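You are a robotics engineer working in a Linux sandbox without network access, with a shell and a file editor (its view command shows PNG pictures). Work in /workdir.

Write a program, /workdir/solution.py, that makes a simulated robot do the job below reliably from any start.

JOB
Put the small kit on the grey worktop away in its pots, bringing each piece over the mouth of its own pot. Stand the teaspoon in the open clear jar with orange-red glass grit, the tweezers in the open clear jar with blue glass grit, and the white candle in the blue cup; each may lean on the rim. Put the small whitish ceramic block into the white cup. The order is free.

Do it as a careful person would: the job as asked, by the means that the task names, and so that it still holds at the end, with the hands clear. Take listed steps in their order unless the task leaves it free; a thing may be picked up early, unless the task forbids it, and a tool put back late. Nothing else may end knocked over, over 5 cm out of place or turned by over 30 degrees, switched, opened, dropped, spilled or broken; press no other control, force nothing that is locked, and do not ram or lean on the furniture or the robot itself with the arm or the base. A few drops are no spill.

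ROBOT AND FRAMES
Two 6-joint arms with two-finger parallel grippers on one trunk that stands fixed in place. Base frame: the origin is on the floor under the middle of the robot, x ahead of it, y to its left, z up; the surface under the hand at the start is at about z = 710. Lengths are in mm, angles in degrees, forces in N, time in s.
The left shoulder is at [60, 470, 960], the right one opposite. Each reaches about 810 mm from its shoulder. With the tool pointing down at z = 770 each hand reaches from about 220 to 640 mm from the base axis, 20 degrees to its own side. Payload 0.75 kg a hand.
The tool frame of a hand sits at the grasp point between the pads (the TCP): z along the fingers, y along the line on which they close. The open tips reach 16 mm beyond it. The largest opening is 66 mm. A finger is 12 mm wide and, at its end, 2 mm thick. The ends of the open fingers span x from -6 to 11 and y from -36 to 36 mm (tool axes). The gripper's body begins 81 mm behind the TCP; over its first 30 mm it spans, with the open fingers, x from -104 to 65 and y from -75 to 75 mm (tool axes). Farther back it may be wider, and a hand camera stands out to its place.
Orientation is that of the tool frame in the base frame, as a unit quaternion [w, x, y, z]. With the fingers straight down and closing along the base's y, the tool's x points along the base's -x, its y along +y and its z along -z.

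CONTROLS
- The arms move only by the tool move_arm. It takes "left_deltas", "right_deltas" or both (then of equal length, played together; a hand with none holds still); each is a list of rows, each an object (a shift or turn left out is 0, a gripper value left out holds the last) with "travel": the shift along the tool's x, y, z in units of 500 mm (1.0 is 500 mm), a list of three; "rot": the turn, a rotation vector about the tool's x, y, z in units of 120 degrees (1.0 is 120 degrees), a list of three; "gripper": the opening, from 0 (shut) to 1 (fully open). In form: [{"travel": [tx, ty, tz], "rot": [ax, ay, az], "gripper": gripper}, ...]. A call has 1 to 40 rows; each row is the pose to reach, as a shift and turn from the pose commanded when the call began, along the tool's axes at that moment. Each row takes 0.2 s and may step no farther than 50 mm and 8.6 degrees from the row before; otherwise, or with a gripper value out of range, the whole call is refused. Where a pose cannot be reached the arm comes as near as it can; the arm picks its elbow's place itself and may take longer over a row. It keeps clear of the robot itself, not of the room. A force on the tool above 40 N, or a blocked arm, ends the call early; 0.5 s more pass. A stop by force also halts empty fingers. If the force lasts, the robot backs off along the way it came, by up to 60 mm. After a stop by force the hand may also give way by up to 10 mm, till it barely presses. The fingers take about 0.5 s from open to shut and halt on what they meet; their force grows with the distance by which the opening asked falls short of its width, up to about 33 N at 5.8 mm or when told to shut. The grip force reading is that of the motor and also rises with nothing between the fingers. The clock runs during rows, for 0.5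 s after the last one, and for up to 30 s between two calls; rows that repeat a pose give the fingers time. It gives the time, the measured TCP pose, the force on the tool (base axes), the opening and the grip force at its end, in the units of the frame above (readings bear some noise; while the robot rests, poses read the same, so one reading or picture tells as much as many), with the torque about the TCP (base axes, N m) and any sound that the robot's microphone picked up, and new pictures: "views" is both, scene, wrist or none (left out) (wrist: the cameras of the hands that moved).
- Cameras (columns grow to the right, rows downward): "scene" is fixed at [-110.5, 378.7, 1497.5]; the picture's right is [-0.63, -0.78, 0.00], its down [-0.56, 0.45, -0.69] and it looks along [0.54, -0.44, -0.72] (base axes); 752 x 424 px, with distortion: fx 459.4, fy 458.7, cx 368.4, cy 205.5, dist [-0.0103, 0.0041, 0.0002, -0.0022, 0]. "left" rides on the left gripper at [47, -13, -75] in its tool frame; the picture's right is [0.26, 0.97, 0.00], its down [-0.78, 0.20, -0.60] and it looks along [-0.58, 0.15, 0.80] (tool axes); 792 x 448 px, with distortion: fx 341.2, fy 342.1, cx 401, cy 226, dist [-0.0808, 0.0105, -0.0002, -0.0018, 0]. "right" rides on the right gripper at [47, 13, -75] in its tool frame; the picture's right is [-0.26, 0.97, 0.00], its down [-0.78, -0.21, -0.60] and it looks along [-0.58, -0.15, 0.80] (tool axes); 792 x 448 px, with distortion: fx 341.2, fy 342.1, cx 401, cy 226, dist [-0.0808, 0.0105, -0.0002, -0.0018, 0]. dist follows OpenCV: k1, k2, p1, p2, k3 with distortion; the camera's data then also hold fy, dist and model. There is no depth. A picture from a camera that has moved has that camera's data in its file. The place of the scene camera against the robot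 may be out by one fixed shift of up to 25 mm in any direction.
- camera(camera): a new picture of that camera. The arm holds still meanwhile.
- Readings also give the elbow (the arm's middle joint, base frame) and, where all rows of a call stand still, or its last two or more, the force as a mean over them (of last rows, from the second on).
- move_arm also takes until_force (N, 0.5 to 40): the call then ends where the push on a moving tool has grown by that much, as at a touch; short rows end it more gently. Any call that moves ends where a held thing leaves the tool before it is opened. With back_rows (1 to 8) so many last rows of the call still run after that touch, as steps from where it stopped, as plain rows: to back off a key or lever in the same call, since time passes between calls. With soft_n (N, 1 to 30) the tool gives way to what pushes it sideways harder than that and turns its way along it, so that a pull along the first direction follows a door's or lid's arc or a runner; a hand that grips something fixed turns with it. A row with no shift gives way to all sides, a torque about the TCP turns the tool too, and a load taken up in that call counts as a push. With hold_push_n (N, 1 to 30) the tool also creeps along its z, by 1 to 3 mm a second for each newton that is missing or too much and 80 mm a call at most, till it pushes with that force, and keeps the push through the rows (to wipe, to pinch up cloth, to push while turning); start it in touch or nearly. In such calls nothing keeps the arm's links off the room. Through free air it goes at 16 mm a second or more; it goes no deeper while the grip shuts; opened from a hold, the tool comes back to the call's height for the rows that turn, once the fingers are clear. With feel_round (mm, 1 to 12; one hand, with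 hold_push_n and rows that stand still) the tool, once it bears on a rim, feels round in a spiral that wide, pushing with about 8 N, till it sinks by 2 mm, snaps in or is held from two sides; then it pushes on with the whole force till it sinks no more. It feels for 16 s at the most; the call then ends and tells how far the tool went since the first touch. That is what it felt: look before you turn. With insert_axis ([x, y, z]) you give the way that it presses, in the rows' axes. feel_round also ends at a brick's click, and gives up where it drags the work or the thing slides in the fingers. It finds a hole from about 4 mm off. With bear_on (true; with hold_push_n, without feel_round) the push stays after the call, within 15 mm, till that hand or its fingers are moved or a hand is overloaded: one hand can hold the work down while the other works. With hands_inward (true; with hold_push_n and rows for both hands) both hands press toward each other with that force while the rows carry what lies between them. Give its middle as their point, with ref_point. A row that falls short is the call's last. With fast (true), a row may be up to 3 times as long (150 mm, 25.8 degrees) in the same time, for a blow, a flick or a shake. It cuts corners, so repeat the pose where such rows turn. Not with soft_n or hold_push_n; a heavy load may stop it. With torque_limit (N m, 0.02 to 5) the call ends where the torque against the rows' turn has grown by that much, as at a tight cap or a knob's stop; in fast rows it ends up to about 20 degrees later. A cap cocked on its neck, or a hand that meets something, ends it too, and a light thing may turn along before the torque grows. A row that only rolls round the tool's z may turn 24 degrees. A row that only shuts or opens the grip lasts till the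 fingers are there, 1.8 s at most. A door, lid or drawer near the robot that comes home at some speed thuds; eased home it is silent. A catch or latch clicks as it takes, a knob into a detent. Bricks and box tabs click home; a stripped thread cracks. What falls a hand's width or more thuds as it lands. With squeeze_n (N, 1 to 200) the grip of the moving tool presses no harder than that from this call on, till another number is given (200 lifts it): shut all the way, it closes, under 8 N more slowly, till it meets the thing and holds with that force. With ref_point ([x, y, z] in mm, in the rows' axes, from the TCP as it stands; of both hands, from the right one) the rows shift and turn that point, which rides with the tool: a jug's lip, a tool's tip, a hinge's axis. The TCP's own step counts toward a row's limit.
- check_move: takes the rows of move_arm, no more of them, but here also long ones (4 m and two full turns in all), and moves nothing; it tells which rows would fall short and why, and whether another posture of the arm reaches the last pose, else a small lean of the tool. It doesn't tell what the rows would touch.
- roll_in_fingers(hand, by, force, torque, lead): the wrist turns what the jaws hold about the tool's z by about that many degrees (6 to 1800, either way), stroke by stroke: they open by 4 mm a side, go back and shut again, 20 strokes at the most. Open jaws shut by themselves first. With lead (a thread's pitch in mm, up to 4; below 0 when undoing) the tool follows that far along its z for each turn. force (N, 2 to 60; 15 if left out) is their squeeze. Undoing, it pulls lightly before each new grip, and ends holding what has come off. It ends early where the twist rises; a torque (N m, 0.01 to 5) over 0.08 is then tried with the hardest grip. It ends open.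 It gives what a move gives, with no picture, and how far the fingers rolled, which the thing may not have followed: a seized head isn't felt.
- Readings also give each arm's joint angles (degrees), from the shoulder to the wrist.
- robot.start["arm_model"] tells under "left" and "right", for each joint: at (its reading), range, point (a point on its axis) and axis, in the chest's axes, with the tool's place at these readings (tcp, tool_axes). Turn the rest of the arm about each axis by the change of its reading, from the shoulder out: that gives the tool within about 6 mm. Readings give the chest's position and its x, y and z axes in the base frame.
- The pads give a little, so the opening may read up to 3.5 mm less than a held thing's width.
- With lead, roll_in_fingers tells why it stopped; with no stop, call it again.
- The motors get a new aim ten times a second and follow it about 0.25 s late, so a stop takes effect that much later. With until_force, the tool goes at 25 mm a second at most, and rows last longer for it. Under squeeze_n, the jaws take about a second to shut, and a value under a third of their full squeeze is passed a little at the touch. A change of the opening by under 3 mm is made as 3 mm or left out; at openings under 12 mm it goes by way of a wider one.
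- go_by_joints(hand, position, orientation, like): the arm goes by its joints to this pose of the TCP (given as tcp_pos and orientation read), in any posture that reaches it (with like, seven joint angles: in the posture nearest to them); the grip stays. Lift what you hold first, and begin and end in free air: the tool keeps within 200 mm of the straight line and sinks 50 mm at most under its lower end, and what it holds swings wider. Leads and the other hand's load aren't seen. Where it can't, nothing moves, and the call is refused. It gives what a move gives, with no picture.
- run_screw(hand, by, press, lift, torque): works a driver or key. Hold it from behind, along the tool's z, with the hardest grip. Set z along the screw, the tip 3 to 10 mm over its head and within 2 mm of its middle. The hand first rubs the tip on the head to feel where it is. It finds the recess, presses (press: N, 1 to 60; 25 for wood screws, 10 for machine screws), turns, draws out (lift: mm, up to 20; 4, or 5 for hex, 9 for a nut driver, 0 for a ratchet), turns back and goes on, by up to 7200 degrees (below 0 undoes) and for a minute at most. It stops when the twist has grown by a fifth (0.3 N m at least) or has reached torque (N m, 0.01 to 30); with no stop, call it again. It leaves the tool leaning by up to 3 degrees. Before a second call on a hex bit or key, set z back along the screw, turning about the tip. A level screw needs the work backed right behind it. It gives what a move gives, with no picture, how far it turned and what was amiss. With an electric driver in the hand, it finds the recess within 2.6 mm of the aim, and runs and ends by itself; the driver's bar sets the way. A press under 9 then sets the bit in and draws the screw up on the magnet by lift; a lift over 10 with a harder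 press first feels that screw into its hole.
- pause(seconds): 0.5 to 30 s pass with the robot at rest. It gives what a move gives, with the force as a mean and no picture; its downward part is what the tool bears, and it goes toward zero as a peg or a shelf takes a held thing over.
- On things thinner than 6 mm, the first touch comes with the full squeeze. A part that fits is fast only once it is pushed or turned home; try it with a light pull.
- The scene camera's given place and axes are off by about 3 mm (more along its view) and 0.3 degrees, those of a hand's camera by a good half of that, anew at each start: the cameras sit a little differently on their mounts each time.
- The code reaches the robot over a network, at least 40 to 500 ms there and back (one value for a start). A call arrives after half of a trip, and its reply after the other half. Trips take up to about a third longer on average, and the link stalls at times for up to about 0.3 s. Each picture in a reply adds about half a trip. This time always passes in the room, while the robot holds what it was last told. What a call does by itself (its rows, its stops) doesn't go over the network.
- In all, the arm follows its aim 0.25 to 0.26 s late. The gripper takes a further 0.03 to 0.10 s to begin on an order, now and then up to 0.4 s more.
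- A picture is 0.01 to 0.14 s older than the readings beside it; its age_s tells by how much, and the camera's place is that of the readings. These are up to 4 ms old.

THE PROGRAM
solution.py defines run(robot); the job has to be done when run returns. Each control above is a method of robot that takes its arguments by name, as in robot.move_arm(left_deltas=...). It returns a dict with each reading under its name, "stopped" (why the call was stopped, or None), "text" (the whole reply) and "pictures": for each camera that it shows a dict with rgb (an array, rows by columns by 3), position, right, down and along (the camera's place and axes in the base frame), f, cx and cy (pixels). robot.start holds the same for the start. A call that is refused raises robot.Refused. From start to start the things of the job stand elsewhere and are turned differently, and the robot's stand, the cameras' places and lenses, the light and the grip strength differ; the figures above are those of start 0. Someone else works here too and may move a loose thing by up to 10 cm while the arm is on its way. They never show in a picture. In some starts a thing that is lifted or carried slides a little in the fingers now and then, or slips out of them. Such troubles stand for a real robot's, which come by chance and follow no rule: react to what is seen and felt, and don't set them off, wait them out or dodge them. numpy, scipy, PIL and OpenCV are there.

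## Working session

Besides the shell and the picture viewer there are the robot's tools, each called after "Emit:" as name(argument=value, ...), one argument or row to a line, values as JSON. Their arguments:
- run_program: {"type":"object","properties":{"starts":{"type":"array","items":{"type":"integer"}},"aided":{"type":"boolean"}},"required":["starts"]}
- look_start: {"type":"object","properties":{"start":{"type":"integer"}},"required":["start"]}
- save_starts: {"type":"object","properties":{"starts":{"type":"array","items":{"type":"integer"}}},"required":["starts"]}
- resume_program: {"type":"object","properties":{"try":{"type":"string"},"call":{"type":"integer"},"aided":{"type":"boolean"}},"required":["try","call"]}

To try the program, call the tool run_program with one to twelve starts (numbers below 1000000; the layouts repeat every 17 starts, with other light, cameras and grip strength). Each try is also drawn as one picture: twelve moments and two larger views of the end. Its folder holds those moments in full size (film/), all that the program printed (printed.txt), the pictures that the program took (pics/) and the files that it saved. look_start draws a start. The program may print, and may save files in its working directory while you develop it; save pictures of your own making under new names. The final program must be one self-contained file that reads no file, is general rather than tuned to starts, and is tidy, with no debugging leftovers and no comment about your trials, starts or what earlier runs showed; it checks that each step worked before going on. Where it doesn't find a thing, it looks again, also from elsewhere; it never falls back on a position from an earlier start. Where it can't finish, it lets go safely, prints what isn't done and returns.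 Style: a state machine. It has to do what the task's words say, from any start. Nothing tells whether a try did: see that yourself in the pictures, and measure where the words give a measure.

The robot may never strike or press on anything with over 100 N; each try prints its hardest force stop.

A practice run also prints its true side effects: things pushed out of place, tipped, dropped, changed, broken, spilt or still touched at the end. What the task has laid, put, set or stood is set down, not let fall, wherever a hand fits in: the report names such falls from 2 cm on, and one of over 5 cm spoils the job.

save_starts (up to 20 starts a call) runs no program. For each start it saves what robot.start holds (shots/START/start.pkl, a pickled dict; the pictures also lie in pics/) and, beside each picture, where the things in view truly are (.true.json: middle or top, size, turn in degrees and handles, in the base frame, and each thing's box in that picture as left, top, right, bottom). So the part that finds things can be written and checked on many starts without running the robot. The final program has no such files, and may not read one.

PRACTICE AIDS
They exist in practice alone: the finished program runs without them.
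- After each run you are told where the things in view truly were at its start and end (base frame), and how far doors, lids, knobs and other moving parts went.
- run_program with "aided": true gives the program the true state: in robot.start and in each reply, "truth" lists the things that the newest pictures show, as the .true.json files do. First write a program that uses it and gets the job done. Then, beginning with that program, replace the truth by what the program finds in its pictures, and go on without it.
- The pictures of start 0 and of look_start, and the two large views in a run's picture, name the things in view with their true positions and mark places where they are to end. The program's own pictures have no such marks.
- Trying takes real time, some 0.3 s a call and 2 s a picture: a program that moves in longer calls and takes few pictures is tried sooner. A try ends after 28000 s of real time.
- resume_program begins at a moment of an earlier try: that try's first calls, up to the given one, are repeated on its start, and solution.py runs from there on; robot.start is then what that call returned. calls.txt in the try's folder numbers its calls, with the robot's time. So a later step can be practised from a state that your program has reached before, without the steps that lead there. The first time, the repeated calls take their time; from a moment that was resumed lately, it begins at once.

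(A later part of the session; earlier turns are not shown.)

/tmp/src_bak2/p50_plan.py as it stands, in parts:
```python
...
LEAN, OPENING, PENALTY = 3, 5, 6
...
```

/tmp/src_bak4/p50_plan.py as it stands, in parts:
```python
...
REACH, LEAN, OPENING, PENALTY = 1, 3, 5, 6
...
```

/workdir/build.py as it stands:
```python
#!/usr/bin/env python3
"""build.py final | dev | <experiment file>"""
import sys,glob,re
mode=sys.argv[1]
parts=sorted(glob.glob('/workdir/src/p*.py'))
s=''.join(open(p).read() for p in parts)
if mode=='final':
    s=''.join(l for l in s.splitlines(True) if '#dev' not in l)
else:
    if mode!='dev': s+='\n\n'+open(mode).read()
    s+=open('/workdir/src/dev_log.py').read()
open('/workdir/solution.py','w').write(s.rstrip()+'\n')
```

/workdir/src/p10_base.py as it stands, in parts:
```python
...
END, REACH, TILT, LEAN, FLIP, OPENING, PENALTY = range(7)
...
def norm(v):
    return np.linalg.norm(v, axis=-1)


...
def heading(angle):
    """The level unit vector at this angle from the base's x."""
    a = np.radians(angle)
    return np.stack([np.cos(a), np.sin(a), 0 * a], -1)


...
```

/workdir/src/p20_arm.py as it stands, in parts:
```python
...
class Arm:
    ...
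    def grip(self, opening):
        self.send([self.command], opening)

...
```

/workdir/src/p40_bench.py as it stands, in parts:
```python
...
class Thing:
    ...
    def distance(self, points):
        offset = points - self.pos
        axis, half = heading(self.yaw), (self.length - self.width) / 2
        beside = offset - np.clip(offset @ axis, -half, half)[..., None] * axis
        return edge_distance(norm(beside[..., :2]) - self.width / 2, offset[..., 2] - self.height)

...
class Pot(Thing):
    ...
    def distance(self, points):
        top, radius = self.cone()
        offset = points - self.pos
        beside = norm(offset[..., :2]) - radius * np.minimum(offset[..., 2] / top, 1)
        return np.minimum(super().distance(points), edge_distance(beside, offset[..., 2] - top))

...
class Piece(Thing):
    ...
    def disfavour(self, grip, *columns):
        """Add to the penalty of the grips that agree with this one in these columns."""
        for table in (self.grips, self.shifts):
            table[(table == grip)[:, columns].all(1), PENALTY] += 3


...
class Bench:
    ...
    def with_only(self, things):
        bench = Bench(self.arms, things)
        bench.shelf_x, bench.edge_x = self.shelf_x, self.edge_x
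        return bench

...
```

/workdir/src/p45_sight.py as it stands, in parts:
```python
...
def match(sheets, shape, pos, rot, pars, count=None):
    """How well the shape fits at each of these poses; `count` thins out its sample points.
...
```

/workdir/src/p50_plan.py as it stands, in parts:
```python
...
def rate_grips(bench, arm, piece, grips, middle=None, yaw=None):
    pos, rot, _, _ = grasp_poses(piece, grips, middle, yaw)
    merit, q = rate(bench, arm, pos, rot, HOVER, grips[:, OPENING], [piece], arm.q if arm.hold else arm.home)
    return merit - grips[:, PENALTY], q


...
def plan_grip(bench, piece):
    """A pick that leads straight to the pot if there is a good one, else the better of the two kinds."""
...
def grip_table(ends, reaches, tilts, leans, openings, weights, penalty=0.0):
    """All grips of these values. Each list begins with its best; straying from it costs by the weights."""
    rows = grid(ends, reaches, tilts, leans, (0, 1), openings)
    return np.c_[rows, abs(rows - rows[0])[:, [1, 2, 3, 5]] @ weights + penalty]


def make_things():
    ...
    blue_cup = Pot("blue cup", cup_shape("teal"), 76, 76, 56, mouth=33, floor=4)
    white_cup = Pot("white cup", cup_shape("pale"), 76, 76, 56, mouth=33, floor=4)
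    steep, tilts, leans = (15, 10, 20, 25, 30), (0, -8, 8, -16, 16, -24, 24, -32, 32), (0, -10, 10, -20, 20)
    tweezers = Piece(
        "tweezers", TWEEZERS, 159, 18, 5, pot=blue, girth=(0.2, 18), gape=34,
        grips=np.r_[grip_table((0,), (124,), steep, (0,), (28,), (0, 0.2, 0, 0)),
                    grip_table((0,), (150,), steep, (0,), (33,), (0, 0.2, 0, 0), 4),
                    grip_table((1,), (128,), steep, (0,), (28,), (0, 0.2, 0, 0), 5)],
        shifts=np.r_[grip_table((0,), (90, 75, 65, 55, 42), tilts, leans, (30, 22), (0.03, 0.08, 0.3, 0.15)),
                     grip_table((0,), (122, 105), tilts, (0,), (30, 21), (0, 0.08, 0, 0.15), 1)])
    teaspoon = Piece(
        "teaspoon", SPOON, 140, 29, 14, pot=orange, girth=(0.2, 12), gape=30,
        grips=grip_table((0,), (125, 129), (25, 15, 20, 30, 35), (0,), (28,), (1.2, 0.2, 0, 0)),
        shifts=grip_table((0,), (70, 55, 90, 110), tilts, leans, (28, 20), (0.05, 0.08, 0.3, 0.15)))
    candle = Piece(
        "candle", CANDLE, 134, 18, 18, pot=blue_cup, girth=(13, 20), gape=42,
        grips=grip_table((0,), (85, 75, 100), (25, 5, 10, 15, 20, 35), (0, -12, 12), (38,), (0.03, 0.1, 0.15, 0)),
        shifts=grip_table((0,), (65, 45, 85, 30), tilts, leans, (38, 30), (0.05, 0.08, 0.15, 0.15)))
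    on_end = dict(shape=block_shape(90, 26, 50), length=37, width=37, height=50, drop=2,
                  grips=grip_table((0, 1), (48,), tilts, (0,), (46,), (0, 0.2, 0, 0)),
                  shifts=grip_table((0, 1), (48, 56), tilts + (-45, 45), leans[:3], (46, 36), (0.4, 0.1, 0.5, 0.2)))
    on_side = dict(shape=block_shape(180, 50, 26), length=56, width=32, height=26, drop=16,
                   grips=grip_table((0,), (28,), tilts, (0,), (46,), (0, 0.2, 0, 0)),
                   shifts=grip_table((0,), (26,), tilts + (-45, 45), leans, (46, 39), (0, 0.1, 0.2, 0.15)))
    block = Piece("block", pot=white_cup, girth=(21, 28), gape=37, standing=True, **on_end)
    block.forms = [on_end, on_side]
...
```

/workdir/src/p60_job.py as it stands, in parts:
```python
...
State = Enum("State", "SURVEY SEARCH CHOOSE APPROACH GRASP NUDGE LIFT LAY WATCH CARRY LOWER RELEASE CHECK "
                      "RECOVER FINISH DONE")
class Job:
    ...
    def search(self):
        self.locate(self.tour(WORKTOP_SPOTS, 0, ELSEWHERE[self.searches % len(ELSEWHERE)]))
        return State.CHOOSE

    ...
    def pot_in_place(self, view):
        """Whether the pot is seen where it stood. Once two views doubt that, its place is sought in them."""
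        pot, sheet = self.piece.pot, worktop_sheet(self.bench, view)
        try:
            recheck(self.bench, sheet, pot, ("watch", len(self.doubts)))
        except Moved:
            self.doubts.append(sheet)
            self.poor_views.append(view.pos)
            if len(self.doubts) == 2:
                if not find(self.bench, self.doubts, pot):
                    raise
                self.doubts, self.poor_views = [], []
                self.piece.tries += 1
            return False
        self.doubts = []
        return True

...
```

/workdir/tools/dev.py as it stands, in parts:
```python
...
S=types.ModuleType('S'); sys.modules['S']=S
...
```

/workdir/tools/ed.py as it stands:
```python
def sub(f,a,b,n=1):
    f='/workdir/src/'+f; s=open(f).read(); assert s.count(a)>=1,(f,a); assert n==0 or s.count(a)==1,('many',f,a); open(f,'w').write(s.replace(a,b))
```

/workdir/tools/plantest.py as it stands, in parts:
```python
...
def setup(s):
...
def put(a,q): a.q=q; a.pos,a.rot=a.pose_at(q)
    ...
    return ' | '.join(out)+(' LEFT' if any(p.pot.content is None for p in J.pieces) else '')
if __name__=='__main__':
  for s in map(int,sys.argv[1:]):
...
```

```bash
cd /workdir && for r in 016_start53 016_start70; do echo == $r; grep -n "plan\|shut\|TROUBLE\|find tweez\|STATE \(NUDGE\|LIFT\|LAY\)" runs/$r/notes.txt | tr -s ' ' | cut -c1-150 | head -30; done; echo == 33; grep -n "plan\|shut\|TROUBLE\|find t\|check \|STATE \(NUDGE\|LIFT\|LAY\)" runs/016_start33/notes.txt | grep -v recheck | tr -s ' ' | cut -c1-150 | head -50; echo == 25; grep " check " runs/016_start25/notes.txt | cut -c1-150
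```

```text
== 016_start53
8:[98] find tweezers 0 [431.1 110.9 86. ] [0.7 8.3 7.8]
11:[98] plan block right [ 0. 48. 0. 0. 1. 46. 0.] 23.48 False
22:[111] shut 25.00 [-1.1 -0.7 0.2] [ 4.2 4.4 -4.2]
23:[111] STATE LIFT block
45:[141] plan tweezers left [ 0. 55. -8. -20. 0. 22. 8.9] -1.50 True
61:[160] shut 7.50 [ 1.9 -1.5 -2. ] [-3.4 2.3 0.4]
62:[160] STATE NUDGE tweezers
63:[161] TROUBLE the tweezers slipped out of the left hand
72:[196] find tweezers 0 [428.2 111.4 86.2] [1. 8.4 8.7]
75:[196] plan tweezers left [ 0. 55. -8. -20. 0. 22. 8.9] 1.18 True
91:[215] shut 0.00 [ 2.8 -1.6 2.5] [ 1.3 -2.8 -1.4]
92:[215] TROUBLE the fingers shut to 0 mm on the tweezers
101:[250] find tweezers 0 [427. 112.3 449.2] [1.1 8.4 8.7]
104:[250] plan tweezers left [ 0. 42. 0. -20. 0. 22. 8.6] 3.01 True
122:[271] shut 6.60 [ 3.4 -3. -2.3] [ 3.7 -3.7 -1.2]
123:[271] STATE NUDGE tweezers
130:[282] plan tweezers left [ 0. 124. 20. 0. 0. 28. 1.] 15.33 False
144:[297] shut 10.50 [-1.5 -0.3 -1. ] [-8.2 12.7 -0.6]
145:[297] STATE LIFT tweezers
175:[335] plan teaspoon right [ 0. 125. 15. 0. 1. 28. 2.] 12.21 False
187:[349] shut 8.20 [ 1.9 -0.1 0. ] [14. 11.4 0.4]
188:[349] STATE LIFT teaspoon
215:[385] plan candle left [ 0. 85. 25. 12. 1. 38. 1.8] 19.97 False
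221:[392] TROUBLE the candle is not where it was
233:[427] plan candle left [ 0. 85. 25. 12. 1. 38. 1.8] 19.93 False
246:[444] shut 16.20 [ 1.4 -2.7 -0.9] [-1.2 3.4 -0.7]
247:[444] STATE LIFT candle
== 016_start70
8:[98] find tweezers 0 [430.6 111. 86.4] [0.4 8.3 8.3]
11:[98] plan block right [ 0. 48. 0. 0. 1. 46. 0.] 23.77 False
19:[105] TROUBLE the block is not where it was
28:[140] find tweezers 0 [430.8 111.4 86.2] [0.9 8.5 8.7]
31:[140] plan block right [ 0. 48. 0. 0. 1. 46. 0.] 23.97 False
42:[154] shut 25.20 [-1.3 -0.7 -1.1] [-1.7 0. 7.5]
43:[154] STATE LIFT block
68:[186] plan tweezers left [ 0. 55. -8. -20. 0. 22. 8.9] -0.87 True
86:[207] shut 7.60 [ 0.6 -1. -2.2] [-3.6 3. 0.2]
87:[207] STATE NUDGE tweezers
88:[208] TROUBLE the tweezers slipped out of the left hand
97:[243] find tweezers 0 [428.2 113.2 84.6] [0.6 8.4 8.8]
100:[243] plan tweezers left [ 0. 55. -8. -20. 0. 22. 8.9] -0.37 True
118:[264] shut 7.60 [ 1.9 -1.7 -2. ] [ 2.5 -1.9 0.1]
119:[264] STATE NUDGE tweezers
120:[265] TROUBLE the tweezers slipped out of the left hand
129:[300] find tweezers 0 [424.3 114.6 83.9] [1.1 8.6 8.7]
132:[300] plan tweezers right [ 0. 124. 30. 0. 0. 28. 3.] -1.07 False
146:[315] shut 9.70 [ 2.1 2.1 -1.6] [-2.1 -3.1 -0.9]
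147:[315] STATE LIFT tweezers
171:[343] plan teaspoon right [ 0. 125. 15. 0. 1. 28. 2.] 12.21 False
183:[357] shut 8.20 [ 2.1 0.6 -0.3] [-2.5 -0.3 0. ]
184:[357] STATE LIFT teaspoon
217:[399] plan candle left [ 0. 85. 25. 12. 1. 38. 1.8] 19.94 False
230:[416] shut 16.30 [-0. -1.4 -1.2] [-2.2 1.7 1.4]
231:[416] STATE LIFT candle
== 33
8:[98] find tweezers 0 [311.5 285.2 166.9] [0.6 8.6 5.8]
9:[98] find teaspoon 0 [348.3 126.5 288.6] [-0.5 7.8 6.6]
11:[98] plan block right [ 0. 48. 0. 0. 1. 46. 0.] 20.26 False
21:[111] shut 25.10 [ 0.8 -0.4 1.4] [ 7.5 10.9 -0.5]
22:[111] STATE LIFT block
43:[142] check 0.68 TRUE [426.0, -132.0, 739.0] yaw 149.0 tilt 0 z [714.0, 764.0]
45:[142] plan tweezers left [ 0. 90. 0. 0. 1. 30. 0.] 20.82 True
57:[156] shut 9.60 [ 1.6 -0.6 -0.2] [ 2. -0.3 -0.3]
58:[156] STATE NUDGE tweezers
65:[167] plan tweezers left [ 0. 124. 15. 0. 1. 28. 0.] 13.78 False
77:[180] shut 11.90 [ 0.6 -0.8 0.8] [-8.4 2.9 0.2]
78:[180] STATE LIFT tweezers
113:[226] check 0.81 TRUE [461.0, 236.0, 792.0] yaw -112.0 tilt 81 z [713.0, 871.0]
115:[226] plan teaspoon left [ 0. 70. 0. 10. 1. 28. 3.] 18.06 True
131:[245] shut 5.00 [-0.6 -1.5 -1.4] [-2.7 3.4 1.4]
132:[245] STATE NUDGE teaspoon
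139:[256] plan teaspoon left [ 0. 125. 25. 0. 0. 28. 0.] 17.06 False
152:[269] shut 8.20 [-2.6 -1. -0.9] [-6.7 4.5 5.4]
153:[269] STATE LIFT teaspoon
155:[270] TROUBLE the left arm stopped: stopped in row 12 (left hand): the held thing left the tool; the commanded pose is now the measured one
165:[304] find teaspoon 0 [302.7 254.9 268.8] [-0.6 6.8 5.9]
167:[304] plan teaspoon left [ 0. 125. 25. 0. 0. 28. 0.] 16.95 False
178:[317] shut 8.20 [-0.6 0.2 -0.6] [-3.7 0.4 0.2]
179:[317] STATE LIFT teaspoon
181:[318] TROUBLE the left arm stopped: stopped in row 12 (left hand): the held thing left the tool; the commanded pose is now the measured one
191:[352] find teaspoon 0 [304. 281.9 269.1] [-0.6 7. 6. ]
193:[352] plan teaspoon left [ 0. 125. 15. 0. 0. 28. 2.] 11.68 False
204:[365] shut 8.20 [-1.5 -0.5 -0.5] [-7.1 0.9 3.9]
205:[365] STATE LIFT teaspoon
235:[404] check 0.34 TRUE [462.0, 52.0, 786.0] yaw 156.0 tilt 81 z [716.0, 856.0]
237:[404] plan candle left [ 0. 65. 0. 0. 1. 38. 0.] 23.56 True
248:[417] shut 16.20 [ 1.9 0.5 -0.1] [1.6 0.2 0.6]
249:[417] STATE NUDGE candle
256:[428] plan candle left [ 0. 85. 25. 0. 1. 38. 0.] 20.61 False
267:[439] shut 16.20 [-0.1 -0.9 0.9] [-2.9 1.5 2.7]
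268:[439] STATE LIFT candle
300:[478] check 0.47 TRUE [487.0, 360.0, 781.0] yaw 15.0 tilt 0 z [714.0, 848.0]
== 25
[142] check 0.59 TRUE [480.0, -107.0, 739.0] yaw 149.0 tilt 0 z [714.0, 764.0]
[190] check 0.73 TRUE [429.0, 120.0, 792.0] yaw 90.0 tilt 81 z [712.0, 871.0]
[311] check 0.67 TRUE [474.0, 22.0, 786.0] yaw -169.0 tilt 78 z [716.0, 856.0]
[390] check 0.49 TRUE [484.0, 278.0, 781.0] yaw 75.0 tilt 0 z [714.0, 848.0]
```

```bash
cd /workdir && cat tools/tr.py; cat tools/see.py
```

```text
"""tr.py run hand piece first last: readings and the piece's truth per call"""
import sys,pickle
run,h,name=sys.argv[1:4]; log=pickle.load(open(f'/workdir/runs/{run}/log.pkl','rb'))
for i in range(int(sys.argv[4]),min(len(log),int(sys.argv[5])+1)):
    n,k,r=log[i]; t=[(t['centre'],t['yaw'],t['tilt'],t['foot_top_z']) for t in r.get('truth') or [] if t['name']==name]
    print(i,n[:4],len(k.get(h+'_deltas',[])),r[h+'_tcp_pos'],r[h+'_ft_force'],r[h+'_gripper_width'],r[h+'_grip_force'],*t,(r.get('stopped') or '')[:20])
import sys; sys.path.insert(0,'/workdir/tools')
from dev import *
log,arms,V,b,T=replay(sys.argv[1]); ims=[]
for i in map(int,sys.argv[2:]):
    v=V[max(j for j in V if j<=i)]; im=v.rgb.copy(); im[v.free==0]=im[v.free==0]//2+np.array([40,0,0],np.uint8); cv2.putText(im,str(v.i),(5,20),0,.7,(255,255,0),2); ims.append(im)
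mosaic(ims,2,f=0.85)
```

```bash
cd /workdir && cat tools/shaketest.py; python3 - <<'EOF' | head -50
import re,glob,numpy as np
L={'tweezers':159,'teaspoon':140,'candle':134,'block':0,'jar with orange-red grit':0,'jar with blue grit':0,'blue cup':0,'white cup':0}
W={'tweezers':6,'teaspoon':8,'candle':9,'block':15,'jar with orange-red grit':33.5,'jar with blue grit':33.5,'blue cup':38,'white cup':38}
def pts(n,p): a=np.radians(p[2]); return p[:2]+np.linspace(-.5,.5,21)[:,None]*L[n]*np.array([np.cos(a),np.sin(a)])
for f in sorted(glob.glob('runs/01[1-6]_*/notes.txt')):
    P={}; last=''
    for l in open(f):
        if 'TROUBLE' in l: last=l
        m=re.match(r'\[\d+\] find (.*) \d \[(.*?)\]',l)
        if m:
            n=m[1]; p=np.array(m[2].split(),float)
            if n in P and n+' is not where' in last and np.linalg.norm(p[:2]-P[n][:2])>15:
                g=min((np.linalg.norm(pts(n,p)[:,None]-pts(o,P[o]),axis=-1).min()-W[n]-W[o],o) for o in P if o!=n and ('jar' in o or 'cup' in o))
                print(f[5:17],n,P[n].round(),p.round(),round(np.linalg.norm(p[:2]-P[n][:2])),round(g[0]),g[1][:14]); last=''
            P[n]=p
EOF
```

```text
"""plan whole jobs with one thing moved by 40-100 mm"""
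import sys; sys.path.insert(0,'/workdir/tools')
from plantest import *
import re
for seed in range(int(sys.argv[1]),int(sys.argv[2])):
    rng=np.random.default_rng(seed); s=seed%17; J=setup(s); b=J.bench
    t=b.things[rng.choice(8,p=[.04]*4+[.21]*4)]; old=np.r_[t.pos[:2],t.yaw]
    for _ in range(200):
        pl=old+rng.uniform(40,100)*S.heading(rng.random()*360)+[0,0,rng.uniform(-28,28)]
        body=np.r_[pl[:2],715]+S.heading(pl[2])*np.linspace(-.5,.5,9)[:,None]*(t.length-t.width)
        d=min([o.distance(body).min() for o in b.things if o is not t]+[body[:,0].min()-b.edge_x-2,b.shelf_x-body[:,0].max()])-t.width/2
        if d>8: break
    t.put(pl); o=play(J); m=min(int(x) for x in re.findall(r'\] (-?\d+) (?:w|SHIFT)',o)+[99])
    print(seed,s,t.name[-9:],pl.astype(int),'gap %.0f'%d,'min',m,'BAD '+o if 'LEFT' in o or '!!' in o else 'stars' if '*' in o else '',flush=True)
011_start3/n blue cup [525. 282.   0.] [501. 213.   0.] 73 -63 jar with blue 
013_start0/n teaspoon [320. -44. 259.] [381.  -2. 257.] 74 64 jar with orang
013_start2/n tweezers [430. 111.  86.] [436. 185.  87.] 74 3 blue cup
013_start3/n tweezers [380. 141. 328.] [381. 192. 310.] 51 73 jar with blue 
014_start10/ tweezers [347. 178. 259.] [380.  97. 233.] 87 16 jar with blue 
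014_start15/ candle [300. 334. 361.] [311. 386. 271.] 54 89 jar with blue 
014_start16/ tweezers [312. 285. 166.] [372. 295. 174.] 60 26 jar with blue 
014_start7/n block [ 293. -249.   25.] [ 204. -259.   27.] 89 173 white cup
014_start8/n block [ 330. -199.   51.] [ 390. -219.   50.] 63 93 white cup
016_start25/ teaspoon [342.   7. 240.] [283. -27. 266.] 69 127 jar with blue 
016_start70/ block [ 337. -278.   82.] [ 396. -331.   82.] 79 84 white cup
```

```bash
cd /workdir && python3 tools/tr.py 016_start33 left teaspoon 262 274 | cut -c1-170; python3 tools/tr.py 016_start33 left teaspoon 311 320 | cut -c1-170;  python3 tools/tr.py 016_start33 left teaspoon 359 368 | cut -c1-170; grep -n "hold\|upright" runs/016_start33/notes.txt | cut -c1-150
```

```text
262 move 8 [300.6, 274.3, 756.7] [-7.5, 3.7, 7.0] 28.1 0.1 ([297.0, 216.0, 717.0], -96.0, 5, [709.0, 725.0]) 
263 move 1 [300.6, 274.2, 756.4] [-6.7, 3.4, 8.0] 28.1 0.0 ([297.0, 216.0, 717.0], -96.0, 5, [709.0, 725.0]) 
264 move 4 [299.8, 273.5, 729.5] [-8.1, 5.5, 9.1] 28.1 0.1 ([297.0, 216.0, 717.0], -96.0, 5, [709.0, 725.0]) 
265 move 1 [299.8, 273.5, 729.3] [-7.6, 5.1, 8.7] 28.1 0.1 ([297.0, 216.0, 717.0], -96.0, 5, [709.0, 725.0]) 
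266 move 3 [300.4, 273.1, 724.5] [-11.1, 6.0, 17.2] 28.7 1.9 ([297.0, 216.0, 717.0], -96.0, 5, [709.0, 725.0]) 
267 move 1 [300.6, 273.1, 724.5] [-14.1, 8.0, 22.5] 29.0 3.0 ([297.0, 216.0, 717.0], -96.0, 5, [709.0, 725.0]) 
268 move 1 [300.6, 272.9, 724.5] [1.6, 2.7, 5.4] 29.0 2.6 ([297.0, 216.0, 717.0], -96.0, 5, [709.0, 725.0]) 
269 move 1 [296.7, 272.9, 724.4] [-6.7, 4.5, 5.4] 8.2 27.8 ([298.0, 216.0, 717.0], -95.0, 3, [709.0, 725.0]) 
270 move 12 [299.2, 276.9, 806.5] [-2.7, 2.1, -0.9] 0.0 21.3 ([301.0, 255.0, 717.0], -95.0, 5, [709.0, 725.0]) stopped in row 12 (l
271 move 1 [299.5, 276.0, 807.1] [4.5, -1.4, 0.9] 28.1 0.1 ([301.0, 255.0, 717.0], -95.0, 5, [709.0, 725.0]) 
272 paus 0 [299.5, 276.0, 807.1] [5.3, -0.2, 0.9] 28.1 0.0 ([301.0, 255.0, 717.0], -95.0, 5, [709.0, 725.0]) 
273 go_b 0 [315.2, 266.7, 939.2] [-1.4, 1.3, -10.6] 28.1 0.0 ([301.0, 255.0, 717.0], -95.0, 5, [709.0, 725.0]) 
274 go_b 0 [302.4, 345.8, 1099.4] [-0.2, -0.6, -10.4] 28.1 0.0 ([301.0, 255.0, 717.0], -95.0, 5, [709.0, 725.0]) 
311 move 1 [303.0, 318.9, 756.6] [-9.7, 2.2, 8.2] 28.1 0.1 ([301.0, 255.0, 717.0], -95.0, 5, [709.0, 725.0]) 
312 move 4 [303.3, 318.1, 730.6] [-7.1, 3.3, 8.5] 28.1 0.0 ([301.0, 255.0, 717.0], -95.0, 5, [709.0, 725.0]) 
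313 move 1 [303.3, 318.0, 730.4] [-7.5, 2.0, 9.0] 28.1 0.0 ([301.0, 255.0, 717.0], -95.0, 5, [709.0, 725.0]) 
314 move 5 [304.9, 317.9, 724.9] [-12.3, 1.2, 11.3] 27.7 0.0 ([301.0, 255.0, 717.0], -95.0, 5, [709.0, 725.0]) 
315 move 1 [305.9, 317.5, 724.7] [-5.4, 7.7, 19.7] 30.0 5.6 ([301.0, 255.0, 717.0], -95.0, 5, [709.0, 725.0]) 
316 move 1 [305.2, 317.5, 724.7] [-0.6, 1.0, 1.3] 28.4 1.4 ([301.0, 255.0, 717.0], -95.0, 5, [709.0, 725.0]) 
317 move 1 [303.4, 317.6, 724.9] [-3.7, 0.4, 0.2] 8.2 28.2 ([303.0, 255.0, 717.0], -95.0, 5, [709.0, 726.0]) 
318 move 12 [305.5, 320.0, 814.4] [-0.3, 0.9, 1.8] 0.0 21.5 ([303.0, 282.0, 717.0], -94.0, 5, [709.0, 725.0]) stopped in row 12 (l
319 move 1 [305.5, 320.0, 814.4] [0.1, -0.2, 0.9] 28.1 0.2 ([303.0, 282.0, 717.0], -94.0, 5, [709.0, 725.0]) 
320 paus 0 [305.5, 320.0, 814.4] [-0.5, 0.9, 1.5] 28.1 0.0 ([303.0, 282.0, 717.0], -94.0, 5, [709.0, 725.0]) 
359 move 1 [306.2, 340.7, 759.0] [-9.8, 3.3, 8.1] 28.1 0.1 ([303.0, 282.0, 717.0], -94.0, 5, [709.0, 725.0]) 
360 move 4 [302.4, 339.3, 731.0] [4.8, -1.6, 6.2] 28.1 0.1 ([303.0, 282.0, 717.0], -94.0, 5, [709.0, 725.0]) 
361 move 1 [302.0, 339.3, 729.9] [4.7, -2.1, 5.8] 28.1 0.2 ([303.0, 282.0, 717.0], -94.0, 5, [709.0, 725.0]) 
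362 move 3 [304.7, 338.6, 725.7] [-10.6, 6.9, 16.0] 28.4 1.6 ([303.0, 282.0, 717.0], -94.0, 5, [709.0, 725.0]) 
363 move 1 [305.2, 338.5, 725.6] [-9.8, 9.7, 24.2] 29.4 3.7 ([303.0, 282.0, 717.0], -94.0, 5, [709.0, 725.0]) 
364 move 1 [304.5, 338.6, 725.6] [-2.3, 4.5, 5.3] 28.1 0.3 ([303.0, 282.0, 717.0], -94.0, 5, [709.0, 725.0]) 
365 move 1 [301.8, 338.3, 725.4] [-7.1, 0.9, 3.9] 8.2 28.7 ([304.0, 281.0, 717.0], -92.0, 2, [709.0, 725.0]) 
366 move 12 [303.5, 341.7, 815.3] [-1.3, 1.5, -11.3] 8.2 27.7 ([304.0, 282.0, 807.0], -92.0, 3, [798.0, 817.0]) 
367 move 4 [304.6, 341.5, 855.3] [-1.6, -0.2, -12.4] 8.2 27.8 ([304.0, 280.0, 848.0], -92.0, 3, [838.0, 857.0]) 
368 move 0 [304.9, 342.3, 856.0] [-0.3, 0.2, -11.4] 8.2 28.1 ([305.0, 281.0, 848.0], -92.0, 3, [838.0, 858.0]) 
85:[192] upright [ 2.9  9.5 -1.3] 0.35 0.38
86:[192] hold 11.20 [ -1.   -0.  141.6] TRUE [454.0, 223.0, 932.0] yaw 44.0 tilt 90 z [852.0, 1011.0]
93:[202] upright [-0.6 -6.8 -2.7] 0.59 0.78
94:[202] hold 9.60 [ -1.5   0.1 140.8] TRUE [453.0, 224.0, 937.0] yaw 75.0 tilt 91 z [857.0, 1017.0]
112:[226] upright [ -4.6 -12.3  -1. ] 0.81 1.00
214:[378] upright [-1.   0.3 -1. ] 0.80 0.77
215:[378] hold 8.20 [ -1.6  -0.3 140.7] TRUE [450.0, 58.0, 922.0] yaw -27.0 tilt 93 z [852.0, 992.0]
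234:[404] upright [-12.8   5.6  -2.6] 0.34 1.00
275:[449] upright [ 1.8 22.7  1.9] 0.77 0.61
276:[449] hold 16.20 [-0.3  0.6 83.1] TRUE [487.0, 366.0, 860.0] yaw 14.0 tilt 4 z [792.0, 927.0]
299:[478] upright [-0.9 -5.8  2.5] 0.47 1.00
```

```bash
cd /workdir && cat > tools/grips.py <<'EOF'
"""outcome of every grip, by piece"""
import re,glob,sys,collections
C=collections.defaultdict(list)
for f in sorted(glob.glob('/workdir/runs/%s_*/notes.txt'%sys.argv[1])):
    cur=None; run=f.split('/')[3].replace('_start',':')
    for l in open(f):
        m=re.match(r'\[\d+\] plan (\w+) \w+ \[(.*?)\] \S+ (\w+)',l)
        if m: g=[float(x) for x in m[2].split()]; key=(m[1],m[3],)+tuple(int(x) for x in g[:4]); cur=None
        if ' shut ' in l: cur=[run,'ok']; C[key].append(cur)
        m=re.search(r'STATE (\w+)',l)
        if m: st=m[1]
        if 'TROUBLE' in l and cur and cur[1]=='ok' and 'not where' not in l: cur[1]=st
        m=re.search(r'upright \[ *(\S+)',l)
        if m and cur and st=='CARRY' and abs(float(m[1]))>10 and cur[1]=='ok': cur[1]='swing'+m[1]
for k in sorted(C):
    if len(sys.argv)<3 or k[0] in sys.argv[2:]: print(*k,len(C[k]),[' '.join(c) for c in C[k] if c[1]!='ok'])
EOF
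python3 tools/grips.py '01[2-6]' | cut -c1-200 | head -70
```

```text
block False 0 28 0 0 1 []
block False 0 48 -16 0 1 []
block False 0 48 0 0 15 []
block False 0 48 16 0 1 []
block False 1 48 -8 0 1 []
block False 1 48 0 0 5 []
block False 1 48 8 0 4 ['014:12 GRASP']
block False 1 48 16 0 1 []
block True 0 48 -32 0 3 ['014:7 GRASP']
candle False 0 75 25 12 3 []
candle False 0 85 5 0 1 []
candle False 0 85 25 0 10 []
candle False 0 85 25 12 10 []
candle False 0 100 25 0 4 []
candle True 0 30 0 0 2 []
candle True 0 65 -8 -10 1 []
candle True 0 65 0 0 10 []
candle True 0 85 0 0 1 []
teaspoon False 0 125 15 0 9 ['013:14 GRASP']
teaspoon False 0 125 25 0 24 ['012:5 swing13.1', '013:1 GRASP', '014:10 GRASP', '014:10 swing-11.5', '016:21 swing10.4', '016:33 LIFT', '016:33 LIFT']
teaspoon True 0 55 -8 0 1 []
teaspoon True 0 55 0 0 2 ['013:14 LAY']
teaspoon True 0 70 -24 0 2 []
teaspoon True 0 70 -16 0 2 []
teaspoon True 0 70 0 0 2 ['013:1 GRASP']
teaspoon True 0 70 0 10 2 []
teaspoon True 0 70 16 0 3 []
teaspoon True 0 90 24 -10 1 []
teaspoon True 0 110 16 -10 1 []
tweezers False 0 124 15 0 1 []
tweezers False 0 124 20 0 4 []
tweezers False 0 124 30 0 1 []
tweezers False 0 150 10 0 8 []
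tweezers False 0 150 15 0 11 []
tweezers False 1 128 15 0 3 []
tweezers False 1 128 20 0 2 ['013:1 swing-18.2']
tweezers False 1 128 30 0 1 []
tweezers True 0 42 0 -20 1 []
tweezers True 0 42 0 0 1 []
tweezers True 0 42 24 0 2 []
tweezers True 0 55 -8 -20 7 ['015:19 LAY', '015:36 GRASP', '016:53 NUDGE', '016:53 GRASP', '016:70 NUDGE', '016:70 NUDGE']
tweezers True 0 55 0 0 2 []
tweezers True 0 90 0 0 3 []
```

```bash
cd /workdir && cat > tools/tighttest.py <<'EOF'
"""first grip for a piece that was moved by 50-90 mm (earlier pieces potted)"""
import sys; sys.path.insert(0,'/workdir/tools')
from plantest import *
def case(seed):
    rng=np.random.default_rng(seed); s=seed%17; J=setup(s); b=J.bench
    k=(seed//17)%4; t=J.pieces[k]; old=np.r_[t.pos[:2],t.yaw]
    for p in J.pieces[:k]: p.pos=None; p.pot.content=p
    for _ in range(200):
        pl=old+rng.uniform(50,92)*S.heading(rng.random()*360)+[0,0,rng.uniform(-28,28)]
        body=np.r_[pl[:2],715]+S.heading(pl[2])*np.linspace(-.5,.5,15)[:,None]*(t.length-t.width)
        d=min([o.distance(body).min() for o in b.things if o is not t and o.pos is not None]+[body[:,0].min()-b.edge_x-2,b.shelf_x-body[:,0].max()])-t.width/2
        if d>2: break
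    t.put(pl); return J,t,pl,d
if __name__=='__main__':
  seeds=range(*map(int,sys.argv[1].split(':'))) if ':' in sys.argv[1] else map(int,sys.argv[1:])
  for seed in seeds:
    J,t,pl,d=case(seed); b=J.bench.with_only(J.pots); p=S.plan_grip(b,t)
    print(seed,seed%17,t.name,pl.astype(int),'gap %.0f'%d,'NONE' if p.grip is None or p.merit<-99 else ' '.join(map(str,['merit %.0f'%p.merit,'shift' if p.shifting else 'direct',*p.grip[:-1].astype(int)])),flush=True)
EOF
export OMP_NUM_THREADS=1; (python3 tools/tighttest.py 0:204 > /tmp/ta.txt 2>&1 & python3 tools/tighttest.py 204:408 > /tmp/tb.txt 2>&1; wait); cat /tmp/ta.txt /tmp/tb.txt > /tmp/t0.txt; wc -l /tmp/t0.txt; tr -s ' ' < /tmp/t0.txt | grep -E "NONE|merit (-[0-9]+|[0-3]) |(tweezers|teaspoon).*shift \S+ \S+ \S+ -?[12]0 " | cut -c1-100 | head -70
```

```text
408 /tmp/t0.txt
31 14 tweezers [489 128 -30] gap 7 merit -6 shift 0 55 0 -10 0 30
35 1 teaspoon [ 425 -177 -128] gap 17 merit 13 shift 0 55 -16 20 0 28
50 16 teaspoon [391 55 -70] gap 7 merit 12 shift 0 110 16 20 1 28
66 15 candle [325 244 1] gap 9 NONE
94 9 tweezers [312 153 132] gap 13 merit 17 shift 0 90 -16 -10 0 30
106 4 teaspoon [346 129 87] gap 28 merit -1 shift 0 55 -32 0 1 28
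110 8 teaspoon [344 76 -99] gap 23 merit 15 shift 0 55 -16 10 1 28
174 4 teaspoon [367 -7 120] gap 18 merit 5 shift 0 55 -8 -20 0 28
216 12 block [ 462 -266 -56] gap 11 merit 2 direct 0 48 16 0 1 46
237 16 tweezers [375 321 149] gap 5 merit 18 shift 0 65 -8 10 1 30
242 4 teaspoon [361 31 92] gap 19 merit 5 shift 0 110 -8 -20 0 28
245 7 teaspoon [290 -35 162] gap 44 merit 15 shift 0 90 -24 -10 0 28
247 9 teaspoon [ 257 -136 -92] gap 14 merit 17 shift 0 70 8 -10 0 28
316 10 teaspoon [361 72 -51] gap 30 merit 15 shift 0 110 16 10 1 28
364 7 tweezers [287 171 142] gap 36 merit 17 shift 0 65 -8 10 0 30
366 9 tweezers [256 174 93] gap 16 merit 16 shift 0 90 16 10 0 30
378 4 teaspoon [373 124 77] gap 2 merit -8 shift 0 110 32 -20 0 20
385 11 teaspoon [430 17 95] gap 4 merit -9 shift 0 110 32 -20 1 20
```

```bash
cd /workdir && cat > /tmp/e2.py <<'EOF'
import sys; sys.path.insert(0,'/workdir/tools')
from ed import sub
sub('p50_plan.py','''        shifts=np.r_[grip_table((0,), (90, 75, 65, 55, 42), tilts, leans, (30, 22), (0.03, 0.08, 0.3, 0.15)),
                     grip_table((0,), (122, 105), tilts, (0,), (30, 21), (0, 0.08, 0, 0.15), 1)])''',
'''        shifts=np.r_[grip_table((0,), (90, 75, 65, 55, 42), tilts, leans[:3], (30, 22), (0.03, 0.08, 0.3, 0.15)),
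                     grip_table((0,), (122, 105), tilts, (0,), (30, 21), (0, 0.08, 0, 0.15), 1),
                     grip_table((0,), (34, 42, 28), tilts, (-15, 15), (26, 20), (0.1, 0.08, 0, 0.15), 6),
                     grip_table((0,), (34, 42, 28), tilts, (-20, 20), (26, 20), (0.2, 0.08, 0, 0.15), 9)])''')
sub('p50_plan.py','''        shifts=grip_table((0,), (65, 45, 85, 30), tilts, leans, (38, 30), (0.05, 0.08, 0.15, 0.15)))''',
'''        shifts=grip_table((0,), (65, 45, 85, 30, 105, 15), tilts, leans + (-30, 30), (38, 30),
                          (0.06, 0.08, 0.15, 0.15)))''')
sub('p60_job.py','''            piece.tries += 1
            if not arm.empty and''','''            piece.tries += 1
            if arm.empty and self.failed in (State.NUDGE, State.LIFT):
                piece.disfavour(self.picking.grip, REACH, TILT, LEAN)
            if not arm.empty and''')
EOF
python3 /tmp/e2.py; ./build.py dev; export OMP_NUM_THREADS=1; python3 tools/tighttest.py 31 66 | cut -c1-200; cat > /tmp/l2.py <<'EOF'
import sys; sys.path.insert(0,'/workdir/tools')
from plantest import *
J=setup(2); b=J.bench; p=J.pieces[1]; R=[]
for a in J.arms:
    m,q=S.rate_grips(b,a,p,p.shifts)
    R+=[(round(m[k],1),round(m[k]+p.shifts[k,6],1),a.name,p.shifts[k,:6].astype(int).tolist()) for k in range(len(m)) if np.isfinite(m[k])]
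for r in sorted(R,reverse=True)[:14]: print(*r)
EOF
python3 /tmp/l2.py
```

```text
31 14 tweezers [489 128 -30] gap 7 merit -5 shift 0 42 8 -15 0 26
66 15 candle [325 244   1] gap 9 merit 5 shift 0 85 24 -30 1 30
-4.4 2.4 left [0, 90, -32, -10, 1, 22]
-4.7 5.9 left [0, 42, 0, -20, 0, 26]
-5.2 6.3 left [0, 42, 0, -20, 1, 20]
-5.2 5.4 left [0, 42, 0, -20, 1, 26]
-5.4 6.1 left [0, 42, 0, -20, 0, 20]
-6.6 3.3 left [0, 34, 0, -20, 0, 20]
-7.0 2.7 left [0, 34, 8, -20, 1, 26]
-7.1 2.8 left [0, 34, 0, -20, 1, 20]
-7.4 4.4 left [0, 28, 8, -20, 0, 20]
-7.9 2.7 left [0, 34, 8, -20, 1, 20]
-8.6 3.2 left [0, 28, 8, -20, 1, 20]
```

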